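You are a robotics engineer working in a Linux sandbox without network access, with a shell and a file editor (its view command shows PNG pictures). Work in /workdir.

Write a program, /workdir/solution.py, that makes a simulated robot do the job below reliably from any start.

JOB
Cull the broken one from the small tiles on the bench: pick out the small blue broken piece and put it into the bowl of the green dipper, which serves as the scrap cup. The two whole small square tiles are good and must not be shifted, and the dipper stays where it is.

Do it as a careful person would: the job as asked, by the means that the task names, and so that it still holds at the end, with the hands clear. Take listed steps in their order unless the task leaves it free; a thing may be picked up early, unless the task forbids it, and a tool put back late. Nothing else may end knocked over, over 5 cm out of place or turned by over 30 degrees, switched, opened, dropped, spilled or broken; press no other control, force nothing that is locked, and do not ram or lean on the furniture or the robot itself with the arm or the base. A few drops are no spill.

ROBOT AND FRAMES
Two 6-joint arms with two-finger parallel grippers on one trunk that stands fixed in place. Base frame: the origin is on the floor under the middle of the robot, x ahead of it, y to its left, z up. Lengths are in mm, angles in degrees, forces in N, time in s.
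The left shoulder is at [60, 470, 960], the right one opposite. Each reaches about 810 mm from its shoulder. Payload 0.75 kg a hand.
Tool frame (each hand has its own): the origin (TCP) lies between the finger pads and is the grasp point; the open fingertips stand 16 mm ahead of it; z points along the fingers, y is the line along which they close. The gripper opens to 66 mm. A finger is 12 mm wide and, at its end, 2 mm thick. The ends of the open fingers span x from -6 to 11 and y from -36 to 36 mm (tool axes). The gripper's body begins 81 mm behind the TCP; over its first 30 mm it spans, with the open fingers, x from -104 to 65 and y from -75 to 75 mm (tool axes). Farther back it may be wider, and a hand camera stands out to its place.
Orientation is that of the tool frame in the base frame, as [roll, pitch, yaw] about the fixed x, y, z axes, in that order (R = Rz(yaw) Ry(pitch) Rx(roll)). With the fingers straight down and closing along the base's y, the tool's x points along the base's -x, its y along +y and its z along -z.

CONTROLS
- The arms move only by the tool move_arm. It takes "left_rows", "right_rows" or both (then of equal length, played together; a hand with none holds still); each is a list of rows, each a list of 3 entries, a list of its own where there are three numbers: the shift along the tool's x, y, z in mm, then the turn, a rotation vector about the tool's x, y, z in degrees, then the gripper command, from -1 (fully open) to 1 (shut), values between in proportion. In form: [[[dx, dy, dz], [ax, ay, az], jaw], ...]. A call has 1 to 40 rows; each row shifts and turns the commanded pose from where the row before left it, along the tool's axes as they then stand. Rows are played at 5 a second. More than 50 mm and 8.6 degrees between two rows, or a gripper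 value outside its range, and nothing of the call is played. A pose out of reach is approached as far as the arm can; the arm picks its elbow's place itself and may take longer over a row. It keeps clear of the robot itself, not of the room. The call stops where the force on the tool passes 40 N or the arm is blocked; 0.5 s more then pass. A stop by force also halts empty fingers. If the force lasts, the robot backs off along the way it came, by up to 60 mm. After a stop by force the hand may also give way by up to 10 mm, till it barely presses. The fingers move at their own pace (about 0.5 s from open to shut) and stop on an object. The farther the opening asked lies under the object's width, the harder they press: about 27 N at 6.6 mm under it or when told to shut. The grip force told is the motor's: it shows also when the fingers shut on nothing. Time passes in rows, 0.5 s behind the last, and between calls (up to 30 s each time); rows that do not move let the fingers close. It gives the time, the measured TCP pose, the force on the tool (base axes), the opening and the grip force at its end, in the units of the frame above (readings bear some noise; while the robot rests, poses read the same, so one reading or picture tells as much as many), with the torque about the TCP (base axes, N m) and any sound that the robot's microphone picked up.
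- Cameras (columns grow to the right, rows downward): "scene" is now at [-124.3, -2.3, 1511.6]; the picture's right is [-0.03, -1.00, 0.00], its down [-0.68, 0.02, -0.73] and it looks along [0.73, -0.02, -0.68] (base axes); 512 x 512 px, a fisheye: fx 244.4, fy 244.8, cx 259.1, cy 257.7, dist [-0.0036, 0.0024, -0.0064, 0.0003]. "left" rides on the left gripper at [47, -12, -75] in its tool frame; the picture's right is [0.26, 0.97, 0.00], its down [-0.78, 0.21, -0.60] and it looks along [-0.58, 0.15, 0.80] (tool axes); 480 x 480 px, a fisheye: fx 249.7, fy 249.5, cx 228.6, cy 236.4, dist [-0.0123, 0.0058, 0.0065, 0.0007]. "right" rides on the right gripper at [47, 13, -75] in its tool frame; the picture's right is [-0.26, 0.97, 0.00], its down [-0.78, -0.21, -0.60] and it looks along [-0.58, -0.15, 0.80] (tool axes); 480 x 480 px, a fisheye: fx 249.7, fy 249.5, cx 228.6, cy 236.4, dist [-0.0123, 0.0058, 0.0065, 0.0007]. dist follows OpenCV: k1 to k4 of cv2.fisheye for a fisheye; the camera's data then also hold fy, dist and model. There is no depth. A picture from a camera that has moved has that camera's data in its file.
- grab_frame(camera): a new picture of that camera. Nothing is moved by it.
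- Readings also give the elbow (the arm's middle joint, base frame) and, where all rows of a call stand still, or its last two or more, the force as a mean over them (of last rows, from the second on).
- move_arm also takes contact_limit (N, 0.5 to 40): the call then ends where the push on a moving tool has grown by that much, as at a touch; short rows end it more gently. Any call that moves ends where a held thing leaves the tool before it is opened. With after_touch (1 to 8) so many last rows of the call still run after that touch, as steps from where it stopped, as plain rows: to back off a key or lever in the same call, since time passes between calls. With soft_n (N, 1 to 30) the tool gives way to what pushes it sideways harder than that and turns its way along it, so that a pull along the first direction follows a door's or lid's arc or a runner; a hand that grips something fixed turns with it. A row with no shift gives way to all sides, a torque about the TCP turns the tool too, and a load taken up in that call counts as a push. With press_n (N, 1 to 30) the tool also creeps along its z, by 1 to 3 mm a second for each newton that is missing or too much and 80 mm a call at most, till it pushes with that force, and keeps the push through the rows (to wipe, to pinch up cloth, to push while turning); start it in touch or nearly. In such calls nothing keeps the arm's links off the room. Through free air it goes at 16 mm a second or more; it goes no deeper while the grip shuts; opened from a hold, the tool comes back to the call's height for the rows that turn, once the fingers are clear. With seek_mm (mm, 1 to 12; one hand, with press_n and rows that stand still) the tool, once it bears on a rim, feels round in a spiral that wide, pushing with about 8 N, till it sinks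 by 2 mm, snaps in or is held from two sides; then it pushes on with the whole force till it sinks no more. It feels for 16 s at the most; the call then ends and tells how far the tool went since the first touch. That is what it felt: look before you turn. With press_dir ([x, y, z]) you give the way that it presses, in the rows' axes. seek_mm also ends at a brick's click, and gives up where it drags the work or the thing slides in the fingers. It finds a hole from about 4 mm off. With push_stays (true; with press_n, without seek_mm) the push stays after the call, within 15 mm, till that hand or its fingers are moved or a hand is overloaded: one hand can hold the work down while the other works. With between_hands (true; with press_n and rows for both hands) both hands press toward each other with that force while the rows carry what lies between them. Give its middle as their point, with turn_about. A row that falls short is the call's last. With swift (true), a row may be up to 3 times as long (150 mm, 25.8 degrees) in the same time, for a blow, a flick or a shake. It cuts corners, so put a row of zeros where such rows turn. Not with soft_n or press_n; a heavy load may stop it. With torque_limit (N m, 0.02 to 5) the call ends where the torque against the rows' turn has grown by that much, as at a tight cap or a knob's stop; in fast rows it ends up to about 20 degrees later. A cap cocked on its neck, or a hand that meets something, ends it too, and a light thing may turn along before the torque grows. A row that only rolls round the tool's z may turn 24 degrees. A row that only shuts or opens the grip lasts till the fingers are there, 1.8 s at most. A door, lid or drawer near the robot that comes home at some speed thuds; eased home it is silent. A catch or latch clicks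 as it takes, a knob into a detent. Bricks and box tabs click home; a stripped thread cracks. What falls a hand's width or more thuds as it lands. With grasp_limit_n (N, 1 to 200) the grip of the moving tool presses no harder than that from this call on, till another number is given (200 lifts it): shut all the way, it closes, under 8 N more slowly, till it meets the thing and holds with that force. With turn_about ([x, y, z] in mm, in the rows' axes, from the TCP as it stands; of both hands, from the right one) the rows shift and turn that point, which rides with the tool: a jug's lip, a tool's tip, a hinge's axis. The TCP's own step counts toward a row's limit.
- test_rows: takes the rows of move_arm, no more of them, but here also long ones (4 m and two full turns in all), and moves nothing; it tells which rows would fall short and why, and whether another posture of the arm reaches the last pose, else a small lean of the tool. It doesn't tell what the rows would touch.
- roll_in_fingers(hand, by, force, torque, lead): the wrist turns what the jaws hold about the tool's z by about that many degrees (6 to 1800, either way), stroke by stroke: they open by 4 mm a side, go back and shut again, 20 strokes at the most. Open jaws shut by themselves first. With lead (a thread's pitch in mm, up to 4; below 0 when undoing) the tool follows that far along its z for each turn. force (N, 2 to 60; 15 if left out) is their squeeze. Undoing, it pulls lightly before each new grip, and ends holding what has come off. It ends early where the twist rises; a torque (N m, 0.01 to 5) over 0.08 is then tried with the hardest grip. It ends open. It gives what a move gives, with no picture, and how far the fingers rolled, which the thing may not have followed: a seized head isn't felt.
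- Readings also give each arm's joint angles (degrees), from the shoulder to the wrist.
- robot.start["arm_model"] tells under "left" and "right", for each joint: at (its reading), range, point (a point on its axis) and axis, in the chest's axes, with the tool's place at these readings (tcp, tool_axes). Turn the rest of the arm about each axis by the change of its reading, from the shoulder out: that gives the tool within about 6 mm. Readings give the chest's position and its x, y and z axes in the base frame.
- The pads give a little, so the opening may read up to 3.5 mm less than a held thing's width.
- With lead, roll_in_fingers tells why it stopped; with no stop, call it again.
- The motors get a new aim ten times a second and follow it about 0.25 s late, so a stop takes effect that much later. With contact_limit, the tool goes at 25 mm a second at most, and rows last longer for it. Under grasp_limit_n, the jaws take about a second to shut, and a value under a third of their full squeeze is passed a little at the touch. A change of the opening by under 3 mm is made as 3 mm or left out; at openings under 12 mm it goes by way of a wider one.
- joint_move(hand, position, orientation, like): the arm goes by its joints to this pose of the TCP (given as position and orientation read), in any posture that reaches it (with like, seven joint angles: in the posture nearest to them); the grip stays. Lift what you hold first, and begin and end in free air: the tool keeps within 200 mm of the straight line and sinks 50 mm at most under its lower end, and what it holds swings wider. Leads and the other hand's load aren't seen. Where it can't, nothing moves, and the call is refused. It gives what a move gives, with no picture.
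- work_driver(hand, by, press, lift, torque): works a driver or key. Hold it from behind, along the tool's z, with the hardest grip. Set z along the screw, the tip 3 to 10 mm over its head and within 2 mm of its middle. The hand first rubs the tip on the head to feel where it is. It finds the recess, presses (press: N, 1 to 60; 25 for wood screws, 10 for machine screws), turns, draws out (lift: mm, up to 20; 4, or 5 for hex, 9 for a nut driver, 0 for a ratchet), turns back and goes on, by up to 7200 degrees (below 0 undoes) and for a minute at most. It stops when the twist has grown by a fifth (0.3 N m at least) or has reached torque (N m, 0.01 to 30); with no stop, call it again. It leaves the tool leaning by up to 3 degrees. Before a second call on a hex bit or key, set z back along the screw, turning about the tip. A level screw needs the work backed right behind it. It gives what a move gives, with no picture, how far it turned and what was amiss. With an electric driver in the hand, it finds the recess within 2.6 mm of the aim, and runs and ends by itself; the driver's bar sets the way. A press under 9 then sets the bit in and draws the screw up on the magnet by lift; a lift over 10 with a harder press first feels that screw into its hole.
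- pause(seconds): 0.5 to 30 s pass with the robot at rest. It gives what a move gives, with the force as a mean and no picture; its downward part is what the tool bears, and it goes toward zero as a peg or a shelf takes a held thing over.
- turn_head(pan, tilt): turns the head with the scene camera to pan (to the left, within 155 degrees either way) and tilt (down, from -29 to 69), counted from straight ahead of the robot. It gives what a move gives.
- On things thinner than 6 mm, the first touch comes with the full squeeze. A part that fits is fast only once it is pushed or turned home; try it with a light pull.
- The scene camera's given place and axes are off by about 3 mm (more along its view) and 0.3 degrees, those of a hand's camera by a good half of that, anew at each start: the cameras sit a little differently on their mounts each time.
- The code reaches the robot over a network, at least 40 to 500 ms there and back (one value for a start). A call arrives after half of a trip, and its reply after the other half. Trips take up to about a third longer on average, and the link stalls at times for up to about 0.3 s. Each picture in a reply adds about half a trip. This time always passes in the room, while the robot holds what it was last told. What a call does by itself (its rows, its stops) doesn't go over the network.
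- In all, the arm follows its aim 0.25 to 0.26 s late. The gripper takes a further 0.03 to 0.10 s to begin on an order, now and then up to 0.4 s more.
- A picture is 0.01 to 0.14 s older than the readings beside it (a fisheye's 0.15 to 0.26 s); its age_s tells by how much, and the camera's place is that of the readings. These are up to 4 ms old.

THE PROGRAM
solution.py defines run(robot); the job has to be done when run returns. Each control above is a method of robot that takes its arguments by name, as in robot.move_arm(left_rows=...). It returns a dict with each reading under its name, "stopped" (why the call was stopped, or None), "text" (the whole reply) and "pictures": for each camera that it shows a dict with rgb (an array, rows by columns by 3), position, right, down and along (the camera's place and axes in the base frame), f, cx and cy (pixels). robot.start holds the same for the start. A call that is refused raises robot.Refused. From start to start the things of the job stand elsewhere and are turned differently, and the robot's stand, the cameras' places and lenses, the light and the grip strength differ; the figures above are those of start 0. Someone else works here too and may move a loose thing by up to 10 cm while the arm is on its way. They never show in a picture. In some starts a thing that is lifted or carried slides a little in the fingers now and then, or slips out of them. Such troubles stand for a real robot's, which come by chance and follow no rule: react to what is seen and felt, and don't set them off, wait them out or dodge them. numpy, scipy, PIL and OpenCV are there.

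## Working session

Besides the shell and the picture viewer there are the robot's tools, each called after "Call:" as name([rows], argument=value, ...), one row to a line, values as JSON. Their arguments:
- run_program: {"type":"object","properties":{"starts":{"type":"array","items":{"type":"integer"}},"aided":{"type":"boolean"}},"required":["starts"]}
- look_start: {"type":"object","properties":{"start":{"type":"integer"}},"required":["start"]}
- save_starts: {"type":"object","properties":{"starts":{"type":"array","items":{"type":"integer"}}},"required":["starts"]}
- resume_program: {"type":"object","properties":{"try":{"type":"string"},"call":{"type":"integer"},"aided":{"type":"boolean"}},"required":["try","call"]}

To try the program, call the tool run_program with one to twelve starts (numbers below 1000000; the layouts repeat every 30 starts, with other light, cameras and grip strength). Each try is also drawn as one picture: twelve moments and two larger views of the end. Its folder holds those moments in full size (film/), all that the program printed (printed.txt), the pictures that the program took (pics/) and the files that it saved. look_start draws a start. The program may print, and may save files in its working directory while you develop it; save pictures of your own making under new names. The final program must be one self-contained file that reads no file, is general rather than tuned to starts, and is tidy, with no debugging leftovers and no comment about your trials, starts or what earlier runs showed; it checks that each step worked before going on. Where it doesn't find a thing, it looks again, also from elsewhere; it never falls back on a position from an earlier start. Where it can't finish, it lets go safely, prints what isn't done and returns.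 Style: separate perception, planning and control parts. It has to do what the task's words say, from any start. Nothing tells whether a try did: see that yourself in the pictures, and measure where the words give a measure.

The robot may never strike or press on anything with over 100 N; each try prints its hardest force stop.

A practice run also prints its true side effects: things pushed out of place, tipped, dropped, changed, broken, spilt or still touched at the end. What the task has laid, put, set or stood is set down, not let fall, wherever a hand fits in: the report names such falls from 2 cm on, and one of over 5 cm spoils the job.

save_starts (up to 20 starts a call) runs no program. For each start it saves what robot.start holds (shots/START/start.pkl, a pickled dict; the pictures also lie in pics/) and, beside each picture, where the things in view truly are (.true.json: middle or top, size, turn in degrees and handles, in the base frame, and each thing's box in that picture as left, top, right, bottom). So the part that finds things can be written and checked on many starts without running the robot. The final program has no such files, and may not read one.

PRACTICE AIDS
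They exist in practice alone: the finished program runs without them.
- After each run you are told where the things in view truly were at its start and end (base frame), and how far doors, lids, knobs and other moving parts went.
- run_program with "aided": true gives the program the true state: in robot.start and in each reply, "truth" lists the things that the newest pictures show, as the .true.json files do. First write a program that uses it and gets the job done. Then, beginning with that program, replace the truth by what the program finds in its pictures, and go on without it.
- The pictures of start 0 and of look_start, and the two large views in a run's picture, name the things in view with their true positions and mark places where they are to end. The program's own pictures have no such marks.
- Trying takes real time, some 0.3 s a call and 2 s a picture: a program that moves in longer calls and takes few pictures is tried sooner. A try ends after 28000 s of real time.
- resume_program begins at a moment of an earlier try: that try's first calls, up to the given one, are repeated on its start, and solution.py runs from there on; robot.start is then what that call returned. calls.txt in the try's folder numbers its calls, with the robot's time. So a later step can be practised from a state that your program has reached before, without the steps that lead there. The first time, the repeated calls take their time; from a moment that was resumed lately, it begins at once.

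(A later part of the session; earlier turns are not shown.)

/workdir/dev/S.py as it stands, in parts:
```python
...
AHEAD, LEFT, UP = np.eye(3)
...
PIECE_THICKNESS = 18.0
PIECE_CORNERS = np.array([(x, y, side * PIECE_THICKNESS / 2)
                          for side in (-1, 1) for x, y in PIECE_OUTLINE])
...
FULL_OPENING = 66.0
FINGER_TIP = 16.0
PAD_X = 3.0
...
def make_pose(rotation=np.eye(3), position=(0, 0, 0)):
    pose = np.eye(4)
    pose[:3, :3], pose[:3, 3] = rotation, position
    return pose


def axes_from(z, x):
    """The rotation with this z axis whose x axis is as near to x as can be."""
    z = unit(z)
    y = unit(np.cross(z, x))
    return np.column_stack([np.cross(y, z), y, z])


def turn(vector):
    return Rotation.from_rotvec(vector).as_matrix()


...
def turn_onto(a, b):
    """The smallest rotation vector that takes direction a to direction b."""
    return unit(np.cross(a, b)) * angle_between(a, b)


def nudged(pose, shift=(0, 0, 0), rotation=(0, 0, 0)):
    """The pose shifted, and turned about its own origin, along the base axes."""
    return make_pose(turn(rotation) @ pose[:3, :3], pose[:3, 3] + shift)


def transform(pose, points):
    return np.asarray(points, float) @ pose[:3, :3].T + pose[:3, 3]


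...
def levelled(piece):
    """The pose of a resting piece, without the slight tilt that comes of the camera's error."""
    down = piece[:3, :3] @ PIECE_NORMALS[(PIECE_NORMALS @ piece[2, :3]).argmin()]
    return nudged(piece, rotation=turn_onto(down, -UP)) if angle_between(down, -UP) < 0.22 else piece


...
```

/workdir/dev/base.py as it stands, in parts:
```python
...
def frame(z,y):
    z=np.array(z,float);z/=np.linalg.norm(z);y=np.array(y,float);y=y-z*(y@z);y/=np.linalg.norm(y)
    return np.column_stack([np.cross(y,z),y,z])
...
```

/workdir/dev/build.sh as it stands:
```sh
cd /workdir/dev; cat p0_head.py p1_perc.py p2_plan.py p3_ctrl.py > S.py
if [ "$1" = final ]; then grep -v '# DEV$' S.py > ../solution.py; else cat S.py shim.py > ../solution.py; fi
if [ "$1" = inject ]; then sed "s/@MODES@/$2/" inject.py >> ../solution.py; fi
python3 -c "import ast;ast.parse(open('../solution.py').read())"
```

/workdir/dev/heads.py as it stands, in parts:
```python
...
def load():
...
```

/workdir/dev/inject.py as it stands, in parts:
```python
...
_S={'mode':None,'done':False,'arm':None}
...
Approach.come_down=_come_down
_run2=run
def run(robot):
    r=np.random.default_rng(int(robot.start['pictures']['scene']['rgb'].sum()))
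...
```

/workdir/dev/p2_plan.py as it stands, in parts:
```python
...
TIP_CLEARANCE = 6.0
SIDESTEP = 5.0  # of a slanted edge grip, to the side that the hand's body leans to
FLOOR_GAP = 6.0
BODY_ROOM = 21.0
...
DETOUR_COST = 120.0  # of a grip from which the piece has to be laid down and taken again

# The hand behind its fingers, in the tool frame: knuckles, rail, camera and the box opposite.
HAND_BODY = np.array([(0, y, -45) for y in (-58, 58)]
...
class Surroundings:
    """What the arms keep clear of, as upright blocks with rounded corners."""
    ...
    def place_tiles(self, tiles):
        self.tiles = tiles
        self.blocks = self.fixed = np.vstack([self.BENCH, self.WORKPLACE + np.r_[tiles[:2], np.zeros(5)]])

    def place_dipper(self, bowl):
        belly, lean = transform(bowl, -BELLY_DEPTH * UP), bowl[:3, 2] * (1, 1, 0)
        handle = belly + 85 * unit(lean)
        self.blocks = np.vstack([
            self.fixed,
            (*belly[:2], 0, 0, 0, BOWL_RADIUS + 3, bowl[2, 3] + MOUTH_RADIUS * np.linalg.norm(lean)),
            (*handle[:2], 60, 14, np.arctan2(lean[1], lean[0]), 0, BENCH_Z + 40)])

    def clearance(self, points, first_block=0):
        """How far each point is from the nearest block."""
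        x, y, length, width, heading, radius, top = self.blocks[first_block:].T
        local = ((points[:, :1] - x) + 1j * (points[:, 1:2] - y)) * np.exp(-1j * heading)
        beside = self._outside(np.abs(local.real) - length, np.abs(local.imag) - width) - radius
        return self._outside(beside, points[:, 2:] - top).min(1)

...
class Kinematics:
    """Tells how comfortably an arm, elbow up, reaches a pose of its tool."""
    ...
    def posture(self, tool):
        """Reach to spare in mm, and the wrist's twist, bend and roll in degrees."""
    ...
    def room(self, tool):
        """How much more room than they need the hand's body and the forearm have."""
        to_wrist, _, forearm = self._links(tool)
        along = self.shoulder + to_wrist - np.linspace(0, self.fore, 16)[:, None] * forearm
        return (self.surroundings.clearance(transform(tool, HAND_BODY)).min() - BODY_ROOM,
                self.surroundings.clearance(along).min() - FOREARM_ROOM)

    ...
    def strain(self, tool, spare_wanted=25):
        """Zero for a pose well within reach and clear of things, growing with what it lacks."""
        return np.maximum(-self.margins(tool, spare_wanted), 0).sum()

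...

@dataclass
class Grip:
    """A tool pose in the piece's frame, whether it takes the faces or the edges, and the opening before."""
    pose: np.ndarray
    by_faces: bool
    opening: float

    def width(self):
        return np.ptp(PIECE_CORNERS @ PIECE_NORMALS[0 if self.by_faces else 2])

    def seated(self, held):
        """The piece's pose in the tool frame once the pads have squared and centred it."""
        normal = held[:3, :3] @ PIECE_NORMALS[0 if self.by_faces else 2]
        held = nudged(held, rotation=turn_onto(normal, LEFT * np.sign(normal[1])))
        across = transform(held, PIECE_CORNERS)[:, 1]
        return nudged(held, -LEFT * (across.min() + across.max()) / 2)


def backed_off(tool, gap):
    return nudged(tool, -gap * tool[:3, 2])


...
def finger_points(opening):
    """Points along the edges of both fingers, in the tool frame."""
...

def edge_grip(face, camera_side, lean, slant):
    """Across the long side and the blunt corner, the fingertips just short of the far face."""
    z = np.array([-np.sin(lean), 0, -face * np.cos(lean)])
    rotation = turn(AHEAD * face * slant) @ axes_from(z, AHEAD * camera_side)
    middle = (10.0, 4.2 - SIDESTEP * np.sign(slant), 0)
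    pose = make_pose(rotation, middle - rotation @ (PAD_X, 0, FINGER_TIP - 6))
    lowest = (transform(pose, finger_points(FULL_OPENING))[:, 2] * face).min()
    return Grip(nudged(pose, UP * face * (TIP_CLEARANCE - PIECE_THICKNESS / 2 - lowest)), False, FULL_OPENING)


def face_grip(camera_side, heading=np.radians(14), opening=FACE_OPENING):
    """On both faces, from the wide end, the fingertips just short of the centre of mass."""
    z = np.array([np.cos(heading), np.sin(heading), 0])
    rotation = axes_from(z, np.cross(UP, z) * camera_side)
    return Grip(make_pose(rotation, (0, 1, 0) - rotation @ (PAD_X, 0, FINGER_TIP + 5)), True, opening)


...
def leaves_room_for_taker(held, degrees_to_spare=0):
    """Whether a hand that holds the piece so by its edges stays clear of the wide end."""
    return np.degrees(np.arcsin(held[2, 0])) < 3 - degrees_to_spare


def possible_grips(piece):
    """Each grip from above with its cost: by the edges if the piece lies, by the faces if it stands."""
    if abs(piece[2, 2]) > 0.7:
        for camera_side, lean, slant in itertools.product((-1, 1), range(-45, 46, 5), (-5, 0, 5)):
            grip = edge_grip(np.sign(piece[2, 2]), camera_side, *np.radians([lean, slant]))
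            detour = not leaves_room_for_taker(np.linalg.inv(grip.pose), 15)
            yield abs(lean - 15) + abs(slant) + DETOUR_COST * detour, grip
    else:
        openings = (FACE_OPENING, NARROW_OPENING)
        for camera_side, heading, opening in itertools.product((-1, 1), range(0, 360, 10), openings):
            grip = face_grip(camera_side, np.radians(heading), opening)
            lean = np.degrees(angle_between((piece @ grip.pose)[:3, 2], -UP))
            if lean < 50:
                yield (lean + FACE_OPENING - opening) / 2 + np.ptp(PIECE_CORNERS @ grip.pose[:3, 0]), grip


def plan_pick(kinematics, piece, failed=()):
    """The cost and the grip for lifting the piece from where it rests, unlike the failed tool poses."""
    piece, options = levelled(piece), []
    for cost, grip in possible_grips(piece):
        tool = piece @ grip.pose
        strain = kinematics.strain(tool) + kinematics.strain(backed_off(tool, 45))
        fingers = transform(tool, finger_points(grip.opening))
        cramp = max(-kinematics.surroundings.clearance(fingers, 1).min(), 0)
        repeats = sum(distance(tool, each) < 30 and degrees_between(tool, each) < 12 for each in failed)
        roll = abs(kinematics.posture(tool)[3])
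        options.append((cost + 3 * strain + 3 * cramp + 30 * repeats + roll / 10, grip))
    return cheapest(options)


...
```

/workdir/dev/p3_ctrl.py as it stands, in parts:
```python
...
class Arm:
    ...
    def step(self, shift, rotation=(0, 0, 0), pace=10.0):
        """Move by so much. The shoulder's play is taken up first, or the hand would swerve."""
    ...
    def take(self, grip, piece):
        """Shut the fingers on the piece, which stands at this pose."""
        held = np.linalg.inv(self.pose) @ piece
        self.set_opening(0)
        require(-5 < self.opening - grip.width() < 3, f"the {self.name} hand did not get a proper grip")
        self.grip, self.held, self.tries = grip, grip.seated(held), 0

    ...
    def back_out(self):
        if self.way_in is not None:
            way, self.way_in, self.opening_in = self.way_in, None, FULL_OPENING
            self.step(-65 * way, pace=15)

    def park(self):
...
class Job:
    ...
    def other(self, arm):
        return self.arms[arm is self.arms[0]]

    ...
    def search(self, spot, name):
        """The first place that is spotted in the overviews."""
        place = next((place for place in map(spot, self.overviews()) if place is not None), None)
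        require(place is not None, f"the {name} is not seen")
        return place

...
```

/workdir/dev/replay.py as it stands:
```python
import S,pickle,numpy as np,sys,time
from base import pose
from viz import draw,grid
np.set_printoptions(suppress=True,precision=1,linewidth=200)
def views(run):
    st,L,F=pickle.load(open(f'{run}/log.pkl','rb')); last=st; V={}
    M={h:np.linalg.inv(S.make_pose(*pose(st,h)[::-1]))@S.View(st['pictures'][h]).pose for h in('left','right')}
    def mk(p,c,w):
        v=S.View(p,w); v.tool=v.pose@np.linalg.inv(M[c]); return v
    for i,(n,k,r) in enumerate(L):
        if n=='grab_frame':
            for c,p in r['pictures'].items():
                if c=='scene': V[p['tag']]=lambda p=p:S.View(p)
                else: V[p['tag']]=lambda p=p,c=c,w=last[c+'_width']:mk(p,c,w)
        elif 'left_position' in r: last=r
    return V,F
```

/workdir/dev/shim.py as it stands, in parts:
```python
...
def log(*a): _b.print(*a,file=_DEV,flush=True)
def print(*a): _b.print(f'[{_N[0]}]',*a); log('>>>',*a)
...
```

View /workdir/v.png

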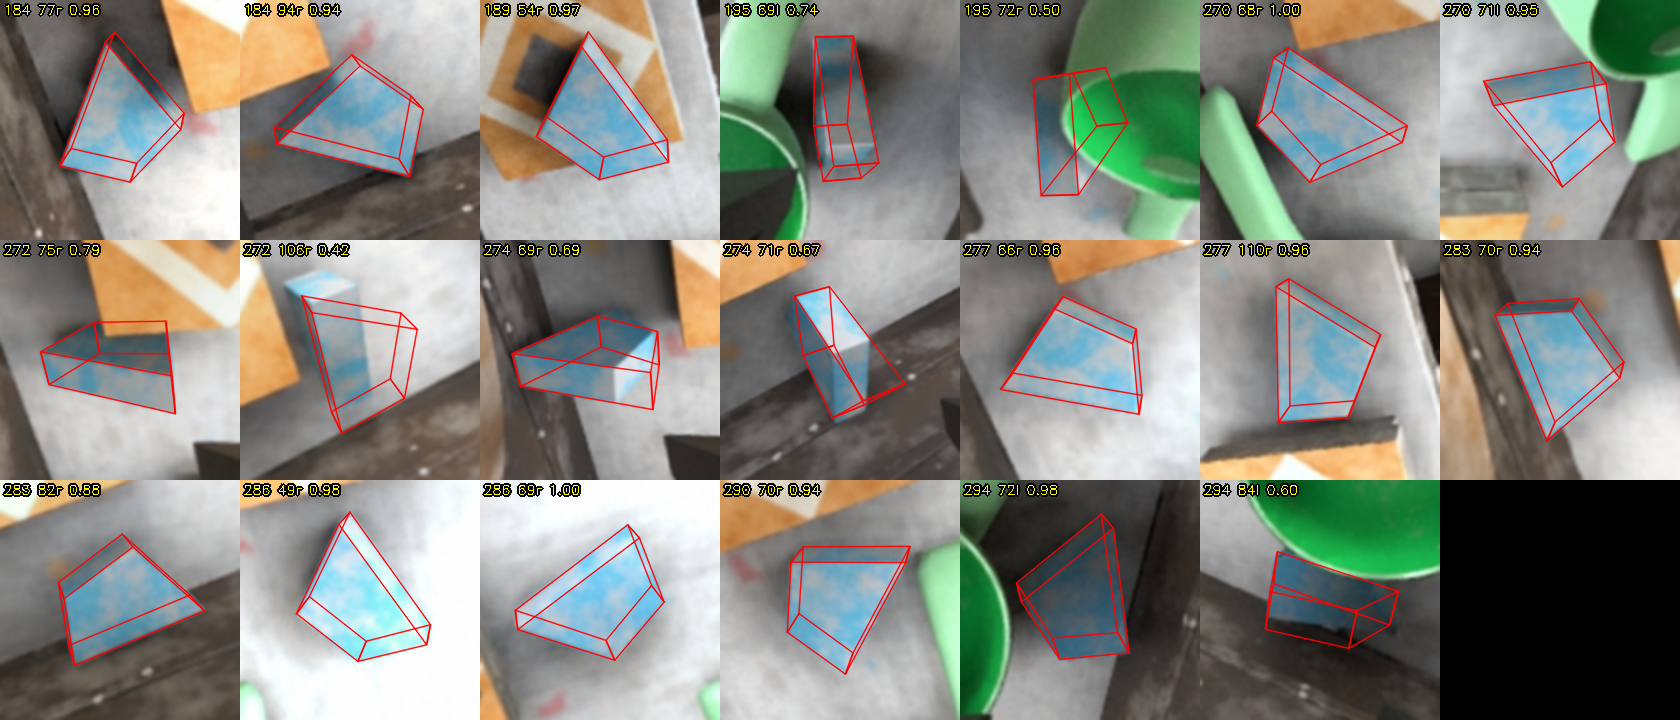

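```bash
cd /workdir/dev; python3 - <<'E'
s=open('p2_plan.py').read()
old=s[s.index('@dataclass\nclass Grip:'):s.index('def backed_off')]
new='''@dataclass
class Grip:
    """How the fingers take the piece, in the piece's frame."""
    pose: np.ndarray  # of the tool
    closing: np.ndarray  # the direction along which they close
    width: float  # of the piece between them
    opening: float  # before they close

    @property
    def by_faces(self):
        return self.closing[2] != 0

    def seated(self, held):
        """The piece's pose in the tool frame once the pads have squared and centred it."""
        closing = held[:3, :3] @ self.closing
        held = nudged(held, rotation=turn_onto(closing, LEFT * np.sign(closing[1])))
        across = transform(held, PIECE_CORNERS)[:, 1]
        return nudged(held, -LEFT * (across.min() + across.max()) / 2)


'''
s=s.replace(old,new)
old=s[s.index('def edge_grip'):s.index('def face_grip')]
new='''def edge_grip(face, camera_side, lean, slant, span=SHORT_SPAN):
    """On two edges of the piece that lies with this face up, the fingertips just short of the other."""
    middle, heading, width = span
    z = np.array([-np.sin(lean), 0, -face * np.cos(lean)])
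    axes = turn(UP * heading)
    rotation = axes @ turn(AHEAD * face * slant) @ axes_from(z, AHEAD * camera_side)
    # A slanted hand also steps to the side that its body leans to, as far as the opening lets it.
    middle = middle - axes[:, 1] * np.sign(slant) * ((FULL_OPENING - width) / 2 - TIP_CLEARANCE)
    pose = make_pose(rotation, middle - rotation @ (PAD_X, 0, FINGER_TIP - 6))
    lowest = (transform(pose, finger_points(FULL_OPENING))[:, 2] * face).min()
    pose = nudged(pose, UP * face * (TIP_CLEARANCE - PIECE_THICKNESS / 2 - lowest))
    return Grip(pose, axes[:, 1], width, FULL_OPENING)


'''
s=s.replace(old,new)
s=s.replace('''    return Grip(make_pose(rotation, (0, 1, 0) - rotation @ (PAD_X, 0, FINGER_TIP + 5)), True, opening)
''','''    pose = make_pose(rotation, (0, 1, 0) - rotation @ (PAD_X, 0, FINGER_TIP + 5))
    return Grip(pose, UP, PIECE_THICKNESS, opening)
''')
s=s.replace('''SIDESTEP = 5.0  # of a slanted edge grip, to the side that the hand's body leans to
''','')
s=s.replace('''# The hand behind its fingers''','''# Where the fingers can span the lying piece: the middle, the heading of the gap between them, the width.
SHORT_SPAN = (10.0, 4.2, 0), 0.0, 43.6  # from the long side to the blunt corner
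LONG_SPAN = (-2.8, 7.7, 0), 1.7, 50.0  # from end to end

# The hand behind its fingers''')
s=s.replace('''    return np.degrees(np.arcsin(held[2, 0])) < 3 - degrees_to_spare
''','''    return abs(held[1, 0]) < 0.5 and np.degrees(np.arcsin(held[2, 0])) < 3 - degrees_to_spare
''')
s=s.replace('''        for camera_side, lean, slant in itertools.product((-1, 1), range(-45, 46, 5), (-5, 0, 5)):
            grip = edge_grip(np.sign(piece[2, 2]), camera_side, *np.radians([lean, slant]))
            detour = not leaves_room_for_taker(np.linalg.inv(grip.pose), 15)
            yield abs(lean - 15) + abs(slant) + DETOUR_COST * detour, grip
''','''        spans = (SHORT_SPAN, LONG_SPAN)
        for camera_side, lean, slant, span in itertools.product((-1, 1), range(-45, 46, 5), (-5, 0, 5), spans):
            grip = edge_grip(np.sign(piece[2, 2]), camera_side, *np.radians([lean, slant]), span)
            detour = not leaves_room_for_taker(np.linalg.inv(grip.pose), 15)
            yield abs(lean - 15) + abs(slant) + DETOUR_COST * detour + 40 * (span is LONG_SPAN), grip
''')
s=s.replace("strain = kinematics.strain(tool) + kinematics.strain(backed_off(tool, 45))","strain = kinematics.strain(tool, 35) + kinematics.strain(backed_off(tool, 45), 35)")
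s=s.replace("grip.width()","grip.width")
open('p2_plan.py','w').write(s)
s=open('p3_ctrl.py').read()
s=s.replace("grip.width()","grip.width")
s=s.replace('''            way, self.way_in, self.opening_in = self.way_in, None, FULL_OPENING
            self.step(-65 * way, pace=15)
''','''            self.step(-65 * self.way_in, pace=15)
            self.way_in, self.opening_in = None, FULL_OPENING
''')
open('p3_ctrl.py','w').write(s)
E
sh build.sh; cat > t60.py <<'E'
# pick plans for the fallen pieces
from replay import *
import glob,re
S.log=lambda *a:None
np.set_printoptions(precision=0)
for run in sorted(sum([glob.glob('../runs/'+g) for g in sys.argv[1:]],[])):
    st,L,F=pickle.load(open(f'{run}/log.pkl','rb'))
    SUR=S.Surroundings(); K={h:S.Kinematics(st['arm_model'][h],st['chest position'],SUR) for h in('left','right')}
    SUR.place_tiles(np.array([float(x) for x in re.search(r'spot_tiles \[(.*?)\]',open(run+'/dev.txt').read()).group(1).split()]))
    k=0
    for name,tag,g0,a,T,q in F:
        if name=='find_bowl' and q>0 and a[0]==25: SUR.place_dipper(T)
        if name!='find_resting_piece': continue
        k+=1
        if k!=2: continue
        print(run[8:],tag,T[:3,3]-SUR.tiles*(1,1,0),'yaw %.0f'%np.degrees(np.arctan2(T[1,0],T[0,0])),'face %.1f'%T[2,2])
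        for h in K:
            c,g=S.plan_pick(K[h],T); tool=S.levelled(T)@g.pose
            f=S.transform(tool,S.finger_points(g.opening))
            print('    ',h,'c%4.0f'%c,'w',g.width,g.opening,'z',np.degrees(np.arcsin(tool[:2,2])),'post',np.array(K[h].posture(tool)),'room',np.array(K[h].room(tool)),'fing %.0f'%SUR.clearance(f,1).min())
E
python3 t60.py '021*' '015*'
```

```text
015_start180 77l [ 18. 228. 853.] yaw 167 face 1.0
     left c   3 w 43.6 66.0 z [15. -3.] post [ 62.   8.  61. -33.] room [ 4. 32.] fing 14
     right c 543 w 43.6 66.0 z [45. -6.] post [-52. -43.  80.  80.] room [ 1. 76.] fing 13
015_start182 50r [-14.  -7. 886.] yaw -86 face 1.0
     left c 678 w 43.6 66.0 z [  6. -45.] post [-57. -28.  61.  48.] room [13. 40.] fing 1
     right c  12 w 43.6 66.0 z [ 4. 15.] post [ 51.  12.  69. -67.] room [ 3. 76.] fing 1
015_start184 77r [ -3.  74. 885.] yaw 96 face -0.1
     left c 190 w 18.0 52.0 z [  3. -30.] post [ 26. -20.  61.  42.] room [-24.  35.] fing 12
     right c  83 w 18.0 52.0 z [-1. 10.] post [ 44.   8.  77. 126.] room [-0. 75.] fing 16
015_start187 88r [-20.  97. 856.] yaw 152 face -1.0
     left c  63 w 43.6 66.0 z [ 33. -12.] post [ 39.  29.  53. 133.] room [-8. 85.] fing 11
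     right c  37 w 43.6 66.0 z [20. -5.] post [ 93. -22.  63. -87.] room [-6. 96.] fing 8
015_start189 48r [ 38.  68. 883.] yaw -6 face -0.1
     left c 431 w 18.0 52.0 z [47.  1.] post [-17.  42.  74. 115.] room [-20.  67.] fing -0
     right c  64 w 18.0 52.0 z [27.  1.] post [ 37. -21.  63.  52.] room [ -0. 100.] fing 2
015_start191 54r [-13.   2. 893.] yaw -82 face 1.0
     left c 456 w 43.6 66.0 z [  9. -44.] post [-21. -18.  56.  32.] room [ 7. 42.] fing 8
     right c  18 w 43.6 66.0 z [ 3. 16.] post [149.  14.  57. -74.] room [-2. 78.] fing 8
015_start193 58r [-14.   4. 889.] yaw -81 face 1.0
     left c 630 w 43.6 66.0 z [ 10. -43.] post [-50. -19.  56.  35.] room [-0. 62.] fing 4
     right c  18 w 43.6 66.0 z [ 2. 16.] post [108.  14.  62. -77.] room [-2. 76.] fing 4
015_start195 74r [ 36.  71. 866.] yaw -170 face 0.0
     left c 909 w 18.0 34.0 z [39.  6.] post [-89.  38.  82. 109.] room [-19.  48.] fing -6
     right c 132 w 18.0 34.0 z [20.  3.] post [ 56. -12.  60.  35.] room [-12.  91.] fing -3
015_start197 50r [-23. -14. 888.] yaw -92 face 1.0
     left c 529 w 43.6 66.0 z [  2. -45.] post [-31. -29.  63.  50.] room [16. 48.] fing 7
     right c   6 w 43.6 66.0 z [ 0. 15.] post [ 87.  14.  66. -61.] room [ 3. 68.] fing 3
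015_start199 49l [ -9. 145. 858.] yaw -79 face 1.0
     left c 230 w 43.6 66.0 z [ 7. -9.] post [  36.   -1.   70. -150.] room [-21.  51.] fing 7
     right c  16 w 43.6 66.0 z [ 1. 21.] post [ 37.  15.  65. -60.] room [14. 68.] fing 16
015_start201 49r [-15.  37. 888.] yaw -103 face 1.0
     left c 686 w 43.6 66.0 z [ -5. -45.] post [ -22.  -35.   68. -120.] room [-38.  10.] fing -9
     right c   5 w 43.6 66.0 z [ 3. 15.] post [127.  12.  58. -48.] room [ 4. 81.] fing 3
015_start206 53l [ 94. 211. 859.] yaw -166 face 1.0
     left c 182 w 43.6 66.0 z [35.  4.] post [ 24.  31.  61. -70.] room [-33.  46.] fing 5
     right c 433 w 43.6 66.0 z [42. 13.] post [-28. -27.  58.  46.] room [-27.  62.] fing 16
021_start184 77r [ 84.  48. 853.] yaw -129 face -1.0
     left c 383 w 50.0 66.0 z [ 26. -34.] post [26. -4. 33. -2.] room [-11.  13.] fing -10
     right c 276 w 43.6 66.0 z [27. 27.] post [130.  15.  19. -27.] room [-42.  45.] fing -14
021_start189 54r [-15.  23. 891.] yaw -69 face 1.0
     left c 316 w 43.6 66.0 z [ 18. -40.] post [ 20. -15.  40.  28.] room [-16.  51.] fing 6
     right c  18 w 43.6 66.0 z [-1. 16.] post [ 62.  14.  71. -80.] room [-2. 76.] fing 6
021_start195 69l [ 26. 212. 872.] yaw 102 face 0.0
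     left c 462 w 18.0 34.0 z [  4. -32.] post [ 39. -27.  58.  56.] room [-21. -48.] fing -7
     right c 484 w 18.0 34.0 z [-6. 47.] post [  6.  45.  69. 106.] room [-34.  -9.] fing -18
021_start270 68r [ 50.  74. 854.] yaw 135 face -1.0
     left c 297 w 43.6 66.0 z [ 30. -24.] post [22.  9. 41. -6.] room [-38.  48.] fing -32
     right c 253 w 50.0 66.0 z [26. 14.] post [41. -9. 48.  7.] room [-14.  69.] fing 4
021_start272 75r [ 38.  63. 862.] yaw 176 face 0.0
     left c 696 w 18.0 34.0 z [44. -3.] post [-48.  35.  68. 125.] room [-27.  58.] fing -11
     right c 244 w 18.0 34.0 z [44. -3.] post [  36.  -42.   53. -110.] room [-27.  63.] fing -11
021_start274 69r [ 95.  37. 888.] yaw -5 face -0.0
     left c 463 w 18.0 52.0 z [45. -5.] post [-32.  37.  70. -60.] room [ 4. 43.] fing -6
     right c 106 w 18.0 52.0 z [45. -5.] post [ 87. -51.  52.  81.] room [ 4. 73.] fing -6
021_start277 66r [ 58.  88. 856.] yaw -22 face -1.0
     left c 419 w 43.6 66.0 z [ 39. -19.] post [  7.  28.  49. -48.] room [-27.  43.] fing 2
     right c 197 w 43.6 66.0 z [19. -7.] post [  40.  -19.   72. -108.] room [-5. 74.] fing -5
021_start283 70r [105.  26. 855.] yaw 94 face 1.0
     left c1252 w 43.6 66.0 z [  7. -39.] post [-106.  -25.   63.   49.] room [-58.  -2.] fing -32
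     right c 352 w 50.0 66.0 z [40.  4.] post [ 96. -36.  34.  48.] room [-24.  61.] fing -29
021_start286 49r [ -8. 101. 857.] yaw -71 face 1.0
     left c 178 w 43.6 66.0 z [ 15. -31.] post [ 41. -15.  44.  35.] room [12. 58.] fing 22
     right c  82 w 43.6 66.0 z [-4. 25.] post [ 27.  23.  71. -78.] room [ 4. 35.] fing 1
021_start290 70r [ 17.  96. 858.] yaw -130 face 1.0
     left c 346 w 50.0 66.0 z [ 35. -17.] post [ 36.  25.  42. -31.] room [-21.  35.] fing -3
     right c  31 w 43.6 66.0 z [13. 15.] post [40.  3. 59. -9.] room [ 5. 73.] fing -8
021_start294 72l [ 82. 159. 855.] yaw 112 face 1.0
     left c 350 w 43.6 66.0 z [ 15. -26.] post [ 25. -14.  54.  38.] room [-51.  -6.] fing -29
     right c 514 w 50.0 66.0 z [32. 22.] post [12. -9. 45. 21.] room [-39.  36.] fing -34
```

```bash
cd /workdir/dev; python3 - <<'E'
s=open('inject.py').read()
s=s.replace("_run2=run\n","""_pg=possible_grips
def possible_grips(piece):
    for c,g in _pg(piece): yield c-(300 if _S['mode']=='L' and piece[2,3]>875 and g.width==50 else 0),g
_run2=run
""")
open('inject.py','w').write(s)
E
sh build.sh inject L
```

```text
(no output)
```

Call:
run_program(starts=[312,313,314,315,316,317])

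```text
start 312: the program ran to its end; ended at 267 s after 123 calls; force stops 0; side effects: none; picture: runs/023_start312/film.png
truly, at the start (base frame, mm): broken tile piece middle [503.0, -132.0, 891.0], turned -90.0 degrees; green dipper middle [498.0, 90.0, 871.0], turned 116.0 degrees; small diamond tile middle [500.0, -130.0, 874.0], turned -90.0 degrees; small flower tile middle [500.0, -130.0, 858.0], turned -90.0 degrees; stirring stick middle [610.0, -196.0, 1006.0], turned -115.0 degrees; ladle middle [481.0, 382.0, 973.0], turned 99.0 degrees
truly, at the end (base frame, mm): broken tile piece middle [519.0, 62.0, 877.0], turned -112.0 degrees; green dipper middle [501.0, 89.0, 871.0], turned 118.0 degrees; ladle middle [481.0, 382.0, 973.0], turned 99.0 degrees; stirring stick middle [610.0, -196.0, 1006.0], turned -115.0 degrees; small diamond tile middle [500.0, -130.0, 874.0], turned -90.0 degrees; slurry basin middle [533.0, 447.0, 959.0], turned -90.0 degrees; small flower tile middle [500.0, -130.0, 858.0], turned -90.0 degrees; grey rag middle [699.0, -263.0, 1017.0], turned -120.0 degrees; wooden lath middle [535.0, -490.0, 858.0], turned -102.0 degrees
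[44] Setback: the piece had to be laid down, to be taken another way.
[123] The broken piece lies in the dipper's bowl.

start 313: the program ran to its end; ended at 301 s after 118 calls; force stops 0; side effects: none; picture: runs/023_start313/film.png
truly, at the start (base frame, mm): broken tile piece middle [503.0, -183.0, 891.0], turned -90.0 degrees; green dipper middle [501.0, 10.0, 871.0], turned -136.0 degrees; small diamond tile middle [500.0, -180.0, 874.0], turned -90.0 degrees; small flower tile middle [500.0, -180.0, 858.0], turned -90.0 degrees; ladle middle [481.0, 331.0, 973.0], turned 99.0 degrees; stirring stick middle [610.0, -247.0, 1006.0], turned -115.0 degrees; slurry basin middle [533.0, 397.0, 959.0], turned -90.0 degrees
truly, at the end (base frame, mm): broken tile piece middle [532.0, 33.0, 877.0], turned 106.0 degrees; green dipper middle [502.0, 14.0, 871.0], turned -134.0 degrees; ladle middle [481.0, 331.0, 973.0], turned 99.0 degrees; small diamond tile middle [501.0, -179.0, 874.0], turned -90.0 degrees; slurry basin middle [533.0, 397.0, 959.0], turned -90.0 degrees; stirring stick middle [610.0, -247.0, 1006.0], turned -115.0 degrees; small flower tile middle [500.0, -180.0, 858.0], turned -90.0 degrees; grey rag middle [699.0, -314.0, 1017.0], turned -120.0 degrees
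[44] Setback: the piece had to be laid down, to be taken another way.
[118] The broken piece lies in the dipper's bowl.

start 314: the program ran to its end; ended at 746 s after 274 calls; force stops 0; side effects: none; picture: runs/023_start314/film.png
truly, at the start (base frame, mm): broken tile piece middle [503.0, -182.0, 891.0], turned -90.0 degrees; green dipper middle [520.0, 14.0, 871.0], turned -45.0 degrees; small diamond tile middle [500.0, -180.0, 874.0], turned -90.0 degrees; small flower tile middle [500.0, -180.0, 858.0], turned -90.0 degrees; stirring stick middle [610.0, -246.0, 1006.0], turned -115.0 degrees; ladle middle [481.0, 332.0, 973.0], turned 99.0 degrees; grey rag middle [699.0, -313.0, 1017.0], turned -120.0 degrees
truly, at the end (base frame, mm): broken tile piece middle [462.0, -79.0, 859.0], turned 174.0 degrees; green dipper middle [520.0, 14.0, 871.0], turned -45.0 degrees; ladle middle [481.0, 332.0, 973.0], turned 99.0 degrees; stirring stick middle [610.0, -246.0, 1006.0], turned -115.0 degrees; slurry basin middle [533.0, 397.0, 959.0], turned -90.0 degrees; small diamond tile middle [500.0, -180.0, 874.0], turned -90.0 degrees; small flower tile middle [500.0, -180.0, 858.0], turned -90.0 degrees; grey rag middle [699.0, -313.0, 1017.0], turned -120.0 degrees
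[53] Setback: the piece had to be laid down, to be taken another way.
[90] Setback: the piece had to be laid down, to be taken another way.
[123] Setback: the left arm has no clear way.
[131] Setback: the left arm has no clear way.
[139] Setback: the left arm has no clear way.
[153] Setback: the piece had to be laid down, to be taken another way.
[189] Setback: the left arm has no clear way.
[197] Setback: the left arm has no clear way.
[205] Setback: the left arm has no clear way.
[220] Setback: the piece had to be laid down, to be taken another way.
[258] Setback: the left arm has no clear way.
[266] Setback: the left arm has no clear way.
[274] Not done: the broken piece is not in the dipper's bowl.

start 315: the program ran to its end; ended at 275 s after 120 calls; force stops 0; side effects: none; picture: runs/023_start315/film.png
truly, at the start (base frame, mm): broken tile piece middle [503.0, -182.0, 891.0], turned -90.0 degrees; green dipper middle [482.0, 43.0, 871.0], turned 76.0 degrees; small diamond tile middle [500.0, -180.0, 874.0], turned -90.0 degrees; stirring stick middle [610.0, -246.0, 1006.0], turned -115.0 degrees; small flower tile middle [500.0, -180.0, 858.0], turned -90.0 degrees; grey rag middle [699.0, -313.0, 1017.0], turned -120.0 degrees; ladle middle [481.0, 332.0, 973.0], turned 99.0 degrees; wooden lath middle [535.0, -540.0, 858.0], turned -102.0 degrees; round wooden lid middle [750.0, -220.0, 986.0], turned -90.0 degrees
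truly, at the end (base frame, mm): broken tile piece middle [465.0, 11.0, 877.0], turned -57.0 degrees; green dipper middle [478.0, 44.0, 872.0], turned 73.0 degrees; ladle middle [481.0, 332.0, 973.0], turned 99.0 degrees; small diamond tile middle [500.0, -180.0, 874.0], turned -90.0 degrees; slurry basin middle [533.0, 397.0, 959.0], turned -90.0 degrees; stirring stick middle [610.0, -246.0, 1006.0], turned -115.0 degrees; small flower tile middle [500.0, -180.0, 858.0], turned -90.0 degrees; grey rag middle [699.0, -313.0, 1017.0], turned -120.0 degrees
[40] Setback: the piece had to be laid down, to be taken another way.
[120] The broken piece lies in the dipper's bowl.

start 316: the program ran to its end; ended at 281 s after 114 calls; force stops 0; side effects: none; picture: runs/023_start316/film.png
truly, at the start (base frame, mm): broken tile piece middle [503.0, -133.0, 891.0], turned -90.0 degrees; green dipper middle [546.0, 73.0, 871.0], turned -100.0 degrees; small diamond tile middle [500.0, -130.0, 874.0], turned -90.0 degrees; small flower tile middle [500.0, -130.0, 858.0], turned -90.0 degrees; stirring stick middle [610.0, -197.0, 1006.0], turned -115.0 degrees; ladle middle [481.0, 381.0, 973.0], turned 99.0 degrees
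truly, at the end (base frame, mm): broken tile piece middle [556.0, 105.0, 876.0], turned 56.0 degrees; green dipper middle [546.0, 73.0, 871.0], turned -100.0 degrees; ladle middle [481.0, 381.0, 973.0], turned 99.0 degrees; stirring stick middle [610.0, -197.0, 1006.0], turned -115.0 degrees; small diamond tile middle [500.0, -130.0, 874.0], turned -90.0 degrees; slurry basin middle [533.0, 447.0, 959.0], turned -90.0 degrees; small flower tile middle [500.0, -130.0, 858.0], turned -90.0 degrees; wooden lath middle [535.0, -490.0, 858.0], turned -102.0 degrees; grey rag middle [699.0, -264.0, 1017.0], turned -120.0 degrees
[42] Setback: the piece had to be laid down, to be taken another way.
[114] The broken piece lies in the dipper's bowl.

start 317: the program ran to its end; ended at 296 s after 130 calls; force stops 0; side effects: none; picture: runs/023_start317/film.png
truly, at the start (base frame, mm): broken tile piece middle [503.0, -132.0, 891.0], turned -90.0 degrees; green dipper middle [520.0, 106.0, 871.0], turned 105.0 degrees; small diamond tile middle [500.0, -130.0, 874.0], turned -90.0 degrees; small flower tile middle [500.0, -130.0, 858.0], turned -90.0 degrees; stirring stick middle [610.0, -196.0, 1006.0], turned -115.0 degrees; ladle middle [481.0, 382.0, 973.0], turned 99.0 degrees; grey rag middle [699.0, -263.0, 1017.0], turned -120.0 degrees
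truly, at the end (base frame, mm): broken tile piece middle [535.0, 75.0, 878.0], turned -129.0 degrees; green dipper middle [523.0, 107.0, 871.0], turned 108.0 degrees; ladle middle [481.0, 382.0, 973.0], turned 99.0 degrees; stirring stick middle [610.0, -196.0, 1006.0], turned -115.0 degrees; slurry basin middle [533.0, 447.0, 959.0], turned -90.0 degrees; small diamond tile middle [500.0, -130.0, 874.0], turned -90.0 degrees; small flower tile middle [500.0, -130.0, 858.0], turned -90.0 degrees; grey rag middle [699.0, -263.0, 1017.0], turned -120.0 degrees; wooden lath middle [535.0, -490.0, 858.0], turned -102.0 degrees
[46] Setback: the piece had to be laid down, to be taken another way.
[130] The broken piece lies in the dipper's bowl.
```

```bash
cd /workdir/runs; sed -n '/\[55/,$p' 023_start314/dev.txt | grep -v "tilt\|peak\|green\|blue" | cut -c1-150 | head -135 | awk 'NR<16 || NR>36'
```

```text
   [55s] spot_bowl [502.  46. 920.]
 56 t=130.8 right n=19 [388.2, 60.5, 1022.1] F [-10.6, -19.7, -4.8] w 66.0 0.0 T-2.0 q [60 29 64 -9 48 14]   
 58 t=133.7 right n=11 [500.9, -37.0, 1007.8] F [-4.8, -4.8, -8.4] w 66.0 0.2 T-4.5 q [ 43  29  67   7  47 -10]   
   [59r] find_bowl q=0.83 (array([492.5,  43.9, 926.5]), array([-9.1, -1.7,  6.5])) [17.9 19.9  0. ]
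 60 t=149.3 right n=18 [283.9, -267.3, 1138.7] F [10.3, 10.0, 8.2] w 66.0 0.0 T0.3 q [ 42  -9  85   0 104  42]   
   [62s] spot_piece [ 466. -256.  891.]
 63 t=155.6 right n=21 [446.5, -265.3, 983.7] F [2.5, 1.3, 6.8] w 66.0 0.0 T2.5 q [ 28   6  98   0  60 -63]   
   [64r] find_resting_piece q=0.90 (array([ 479. , -263.7,  857.9]), array([ 13. ,  -7.7, -33.1])) 
 65 t=166.6 right n=22 [446.0, -291.5, 956.6] F [3.6, 1.2, 7.8] w 66.0 0.1 T3.0 q [ 23   2 110   5  45  11]   
 66 t=167.7 right n=3 [445.8, -291.5, 956.2] F [2.5, 0.2, 6.1] w 66.0 0.0 T2.2 q [ 23   2 110   5  45  11]   
 67 t=170.1 right n=9 [456.8, -286.1, 915.9] F [3.6, 0.8, 7.0] w 66.0 0.1 T2.8 q [ 23   8 112   6  38  10]   
 68 t=171.9 right n=6 [455.2, -286.4, 916.3] F [15.4, 5.5, -2.3] w 66.0 0.0 T-0.5 q [ 23   8 112   6  38  10]   
   [69r] track_resting_piece q=0.97 (array([ 483.1, -271.8,  861.2]), array([ 4.2, -8.2,  3.3])) [-0.4  5.7  0. ]
      gap 45 miss [10.2  7.2  4.3]
 70 t=174.8 right n=7 [460.6, -293.7, 920.0] F [-14.7, -4.8, -2.5] w 66.0 0.1 T-1.4 q [ 21  10 106   8  47   8]   
 88 t=219.1 right n=3 [468.3, -72.9, 892.1] F [9.4, 8.2, -3.5] w 66.0 0.0 T-0.8 q [42 52 39  7 90 71]   
 89 t=222.1 right n=12 [467.6, -82.6, 939.5] F [2.8, 2.8, -1.7] w 66.0 0.1 T-0.5 q [ 41  52  30   8 100  72]   
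 90 t=226.3 right n=18 [283.0, -264.7, 1137.7] F [11.0, 9.2, 8.6] w 66.0 0.0 T0.4 q [ 42  -9  85   0 104  43]   
>>> Setback: the piece had to be laid down, to be taken another way.
   [92s] spot_bowl [502.  46. 920.]
 93 t=231.8 right n=18 [390.8, 53.1, 1032.1] F [-10.8, -20.0, -4.9] w 66.0 0.0 T-1.8 q [60 28 64 -9 49 14]   
 95 t=234.7 right n=11 [502.6, -43.1, 1019.3] F [-5.1, -5.5, -8.4] w 66.0 0.0 T-4.4 q [ 42  28  66   6  48 -10]   
   [96r] find_bowl q=0.88 (array([492.4,  45.4, 927.6]), array([-9.3, -0.3,  7.6])) [17.9 19.7  0. ]
 97 t=249.4 right n=17 [282.4, -267.1, 1139.2] F [10.3, 9.7, 8.2] w 66.0 0.1 T0.3 q [ 42  -9  85   0 104  42]   
   [99s] spot_piece [460. -66. 891.]
 100 t=255.6 right n=21 [446.0, -78.8, 984.1] F [2.9, 4.9, 7.2] w 66.0 0.0 T3.5 q [ 46  29  65   0  71 -45]   
   [101r] find_resting_piece q=0.90 (array([466.6, -59.5, 861.5]), array([  6.6,   6.5, -29.5])) 
 102 t=266.6 right n=22 [283.9, -265.7, 1139.4] F [9.3, 10.0, 6.3] w 66.0 0.0 T-0.2 q [ 42  -9  85   0 104  42]   
 103 t=271.5 left n=21 [432.8, -18.5, 984.8] F [3.8, -4.8, 7.2] w 66.0 0.1 T3.9 q [ 53  37  53   0  64 -40]   
   [104l] find_resting_piece q=0.84 (array([466.1, -63.9, 850. ]), array([ -0.5,  -4.4, -11.5])) 
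 105 t=282.1 left n=21 [406.0, -52.2, 943.7] F [2.8, -4.9, 5.7] w 66.0 0.1 T3.4 q [ 64  40  60 -31  56  52]   
 106 t=283.3 left n=3 [405.8, -51.9, 943.1] F [1.9, -3.4, 5.6] w 66.0 0.0 T3.3 q [ 64  40  60 -31  56  52]   
 107 t=285.8 left n=10 [421.1, -57.9, 899.3] F [-11.1, 22.7, 0.3] w 66.0 0.0 T-1.6 q [ 63  46  58 -32  53  53]   
 108 t=288.0 left n=8 [425.1, -59.1, 902.3] F [-1.1, -0.7, -6.2] w 66.0 0.0 T-4.2 q [ 63  46  57 -32  53  53]   
 109 t=289.6 left n=5 [425.4, -59.1, 903.6] F [-1.4, 3.2, -8.4] w 66.0 0.0 T-5.4 q [ 63  46  57 -32  53  53]   
 110 t=291.1 left n=5 [425.8, -59.2, 907.3] F [8.9, -16.7, -5.1] w 66.0 0.1 T-2.1 q [ 63  45  57 -32  53  53]   
   [111l] track_resting_piece q=1.00 (array([477.3, -58.6, 849.8]), array([11.2,  5.3, -0.2])) [1.3 0.2 1.4]
      gap 45 miss [ 5.8 -6.7 -6.9]
 112 t=294.5 left n=10 [445.4, -58.7, 892.4] F [-14.3, 27.2, -0.9] w 66.0 0.0 T-2.4 q [ 61  50  50 -31  56  50]   
 113 t=296.1 left n=5 [447.1, -59.9, 888.7] F [-15.2, 27.2, -1.7] w 66.0 0.1 T-3.0 q [ 61  51  48 -30  57  49]   
   [114l] track_resting_piece q=0.98 (array([476.3, -59.9, 851.2]), array([-1. , -1.3,  1.4])) [-0.3  0.3 -0. ]
      gap 25 miss [1.5 0.5 1.7]
 115 t=298.7 left n=6 [453.8, -62.4, 880.1] F [-15.6, 28.0, 0.5] w 66.0 0.1 T-2.0 q [ 61  54  46 -30  57  49]   
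   [116l] track_resting_piece q=0.95 (array([476.6, -60.3, 851.8]), array([ 0.3, -0.4,  0.5])) [ 0.1 -0.1 -0.1]
      gap 12 miss [ 1.5  0.4 -0. ]
 117 t=301.1 left n=5 [459.0, -64.6, 874.8] F [-17.0, 28.2, -0.4] w 66.0 0.2 T-2.8 q [ 60  56  43 -30  57  48]   
 118 t=302.7 left n=5 [461.4, -65.3, 872.8] F [-17.2, 29.1, -0.9] w 66.0 0.1 T-3.3 q [ 60  56  42 -29  58  47]   
 119 t=304.2 left n=5 [461.7, -65.4, 870.9] F [-14.3, 25.7, 0.2] w 66.0 0.2 T-2.4 q [ 60  56  42 -29  58  47]   
   [120l] track_resting_piece q=0.96 (array([476.6, -60.7, 852.2]), array([ 0. , -0.4,  0.4])) [-0.3 -0.1 -0.5]
      gap 0 miss [ 0.5 -0.3  0.9]
 121 t=306.3 left n=3 [463.1, -64.9, 871.1] F [-10.9, 20.9, 1.9] w 42.9 22.9 T-0.6 q [ 60  57  42 -29  58  48]   
 122 t=308.7 left n=9 [458.4, -64.2, 910.6] F [0.7, 2.5, -9.9] w 43.2 23.0 T-6.4 q [ 60  56  36 -27  65  43]   
   [123l] track_held_piece q=1.00 (array([471.1, -64.9, 892.1]), array([-0.7, -1.7,  0.3])) [-4.3  1.3  0.6]
>>> Setback: the left arm has no clear way.
 124 t=312.8 left n=10 [442.8, -40.3, 1034.3] F [17.4, -29.4, 5.9] w 43.2 23.0 T1.4 q [ 61  47  29 -25  78  37]   
   [126s] spot_bowl [492.  30. 920.]
 127 t=317.6 left n=15 [377.6, 35.3, 1002.5] F [11.3, -19.9, 2.2] w 43.2 23.3 T-0.1 q [ 56  18  81  -7  53 -16]   
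 129 t=321.6 left n=16 [510.6, 89.6, 1062.0] F [-20.8, 15.5, -11.5] w 43.2 22.6 T-3.9 q [ 39  28  55   3  68 -36]   
   [130l] find_bowl q=0.96 (array([491.5,  50.8, 915.5]), array([-0.1, 20.9, -4.5])) [11.8 21.1  0. ]
   [131l] track_held_piece q=1.00 (array([ 521.6,   83. , 1043.3]), array([-0.2, -0.1, -0.1])) [-0.2 -0.5 -0.6]
>>> Setback: the left arm has no clear way.
 132 t=334.1 left n=3 [511.2, 89.9, 1071.2] F [-20.8, 17.7, -12.2] w 42.9 22.6 T-3.9 q [ 39  28  53   3  69 -36]   
   [134s] spot_bowl [502.  46. 920.]
 135 t=338.7 left n=14 [419.4, 2.5, 1033.8] F [-18.7, 25.8, -12.9] w 42.9 22.9 T-5.0 q [54 37 41 -3 82  9]   
 137 t=343.2 left n=19 [520.3, 111.8, 1039.2] F [-22.8, 15.9, -9.9] w 42.9 23.2 T-3.9 q [37 35 44  3 82 -7]   
   [138l] find_bowl q=0.88 (array([487.8,  47.5, 920.6]), array([-13.8,   1.3,   0.6])) [11.5 21.   0. ]
   [139l] track_held_piece q=1.00 (array([ 528.3,  108.4, 1018.5]), array([-0. ,  0.2,  0. ])) [-0.2  0.8  0.4]
>>> Setback: the left arm has no clear way.
 140 t=357.1 left n=4 [521.2, 112.4, 1070.3] F [-20.7, 14.3, -11.6] w 42.9 22.9 T-3.8 q [37 38 32  3 90 -7]   
   [142s] spot_bowl [502.  46. 920.]
 143 t=362.6 left n=18 [374.7, 39.0, 997.9] F [12.0, -17.5, 2.6] w 42.9 23.1 T0.2 q [ 56  17  84  -7  51 -15]   
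 145 t=366.5 left n=16 [505.4, 92.5, 1055.5] F [-18.1, 14.3, -10.2] w 42.9 22.9 T-3.5 q [ 39  26  59   3  65 -36]   
   [146l] find_bowl q=0.96 (array([492.4,  50.4, 914.8]), array([-9.3,  4.6, -5.2])) [11.9 21.1  0. ]
   [147l] track_held_piece q=1.00 (array([ 516.6,   85.6, 1036.2]), array([ 0.5, -0.6, -0.6])) [-1.3 -0.6 -1.2]
 148 t=396.3 left n=20 [455.3, -62.8, 920.7] F [-15.4, 28.6, -3.0] w 42.9 23.2 T-3.5 q [ 62  58  29 -31  72  52]   
 149 t=398.7 left n=9 [457.4, -65.9, 885.3] F [-16.9, 29.8, -0.7] w 42.9 22.5 T-3.3 q [ 62  62  29 -32  69  53]   
 150 t=400.2 left n=5 [458.4, -66.6, 878.9] F [3.3, -8.8, 4.3] w 42.9 22.5 T3.3 q [ 62  62  30 -32  68  54]   
 151 t=401.6 left n=3 [459.1, -66.6, 876.8] F [3.9, -9.9, 3.4] w 66.0 0.0 T2.9 q [ 62  63  29 -32  69  54]   
 152 t=404.2 left n=10 [423.0, -58.9, 914.6] F [15.6, -32.6, -0.7] w 66.0 0.0 T1.3 q [ 65  53  41 -33  70  57]   
 153 t=408.9 left n=21 [282.3, 269.2, 1138.4] F [9.6, -9.2, 6.8] w 66.0 0.1 T-0.0 q [ 42  -9  86   0 104  42]   
>>> Setback: the piece had to be laid down, to be taken another way.
   [155s] spot_bowl [502.  46. 920.]
 156 t=414.7 right n=19 [389.3, 61.3, 1018.5] F [-9.5, -18.0, -3.5] w 66.0 0.0 T-1.4 q [60 30 64 -9 48 14]   
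 158 t=417.8 right n=12 [503.8, -37.0, 1007.9] F [5.3, 6.4, -4.1] w 66.0 0.1 T-2.6 q [ 43  29  66   6  47 -10]   
   [159r] find_bowl q=0.83 (array([492.3,  43.7, 926.8]), array([-9.3, -2. ,  6.8])) [17.8 20.   0. ]
 160 t=431.6 right n=18 [282.7, -265.9, 1138.3] F [8.6, 9.4, 6.7] w 66.0 0.0 T0.2 q [ 42  -9  85   0 104  42]   
   [162s] spot_piece [456. -70. 891.]
 163 t=437.9 right n=21 [442.8, -84.5, 982.9] F [2.9, 3.8, 7.4] w 66.0 0.1 T3.5 q [ 45  27  67   0  70 -46]   
   [164r] find_resting_piece q=0.90 (array([463.2, -64.5, 861.9]), array([  7.2,   5.5, -29.1])) 
 165 t=447.9 right n=22 [284.5, -266.2, 1139.3] F [10.6, 9.9, 9.2] w 66.0 0.0 T0.4 q [ 42  -9  85   0 104  42]   
 166 t=452.7 left n=21 [431.1, -21.5, 983.3] F [4.1, -6.1, 7.8] w 66.0 0.1 T4.3 q [ 53  38  52   0  65 -40]   
   [167l] find_resting_piece q=0.93 (array([462.9, -69.1, 850.1]), array([ -0.3,  -4.6, -11.8])) 
 168 t=467.4 left n=22 [397.1, -64.1, 938.0] F [1.7, -5.3, 5.6] w 66.0 0.0 T3.4 q [ 67  43  56 -38  59  62]   
 169 t=468.6 left n=3 [397.1, -64.0, 937.5] F [0.2, -3.2, 5.9] w 66.0 0.0 T3.5 q [ 67  43  56 -38  59  62]   
 170 t=471.1 left n=10 [415.5, -65.4, 897.6] F [-11.0, 21.7, 0.8] w 66.0 0.1 T-1.3 q [ 66  48  55 -38  56  62]   
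 171 t=472.7 left n=5 [418.9, -68.1, 903.6] F [-10.8, 24.7, -1.3] w 66.0 0.1 T-2.1 q [ 65  48  54 -38  56  62]   
   [172l] track_resting_piece q=0.86 (array([476.2, -62.6, 849.1]), array([13.2,  6.5, -1. ])) [ 1.3 -3.2  1.2]
      gap 45 miss [ 4.3 -7.2 -9.1]
 173 t=475.4 left n=6 [430.0, -63.4, 899.8] F [-11.1, 26.1, -0.2] w 66.0 0.0 T-1.6 q [ 65  50  53 -42  57  64]   
   [174l] track_resting_piece q=0.79 (array([477.3, -62.1, 848.8]), array([ 1.1,  0.5, -0.3])) [-0.4 -0.2 -0.1]
      gap 45 miss [ 0.7 -1.  -0.3]
 175 t=478.2 left n=7 [445.0, -63.6, 887.1] F [-12.8, 24.7, 2.2] w 66.0 0.1 T-0.7 q [ 64  52  50 -42  57  63]   
 176 t=479.6 left n=4 [444.9, -66.3, 886.8] F [-6.6, 12.0, 3.3] w 66.0 0.0 T1.0 q [ 64  53  50 -42  56  63]   
 177 t=481.1 left n=5 [444.9, -66.1, 885.2] F [-3.9, 7.1, 1.8] w 66.0 0.0 T0.8 q [ 64  53  50 -42  56  62]   
 178 t=482.7 left n=5 [444.4, -63.9, 882.5] F [3.7, -5.7, 2.7] w 66.0 0.0 T2.5 q [ 64  53  50 -42  56  63]   
   [179l] track_resting_piece q=0.98 (array([474.5, -62.9, 851.4]), array([-2.7, -0.7,  2.6])) [-0.1  2.2  0.7]
      gap 25 miss [3.8 2.  5.7]
 180 t=485.6 left n=6 [448.1, -67.5, 880.2] F [-14.2, 27.1, 1.4] w 66.0 0.0 T-1.2 q [ 64  54  47 -41  57  62]   
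 181 t=487.1 left n=5 [450.3, -68.1, 879.3] F [-13.5, 28.1, 0.0] w 66.0 0.0 T-2.2 q [ 64  55  46 -41  57  61]   
   [182l] track_resting_piece q=0.98 (array([474.7, -63.5, 851.6]), array([ 0.1, -0.6,  0.2])) [-0.4 -0.2  0. ]
      gap 12 miss [ 0.9 -0.2 -0.6]
 183 t=489.6 left n=5 [455.5, -68.1, 873.6] F [-14.6, 28.5, 1.8] w 66.0 0.0 T-1.4 q [ 63  56  45 -41  57  61]   
 184 t=491.2 left n=5 [458.6, -70.1, 872.6] F [-15.2, 29.2, 0.8] w 66.0 0.1 T-2.0 q [ 63  57  43 -40  57  60]   
 185 t=492.7 left n=5 [460.1, -69.1, 869.6] F [-14.5, 27.8, 1.0] w 66.0 0.0 T-2.0 q [ 63  58  43 -40  57  60]   
```

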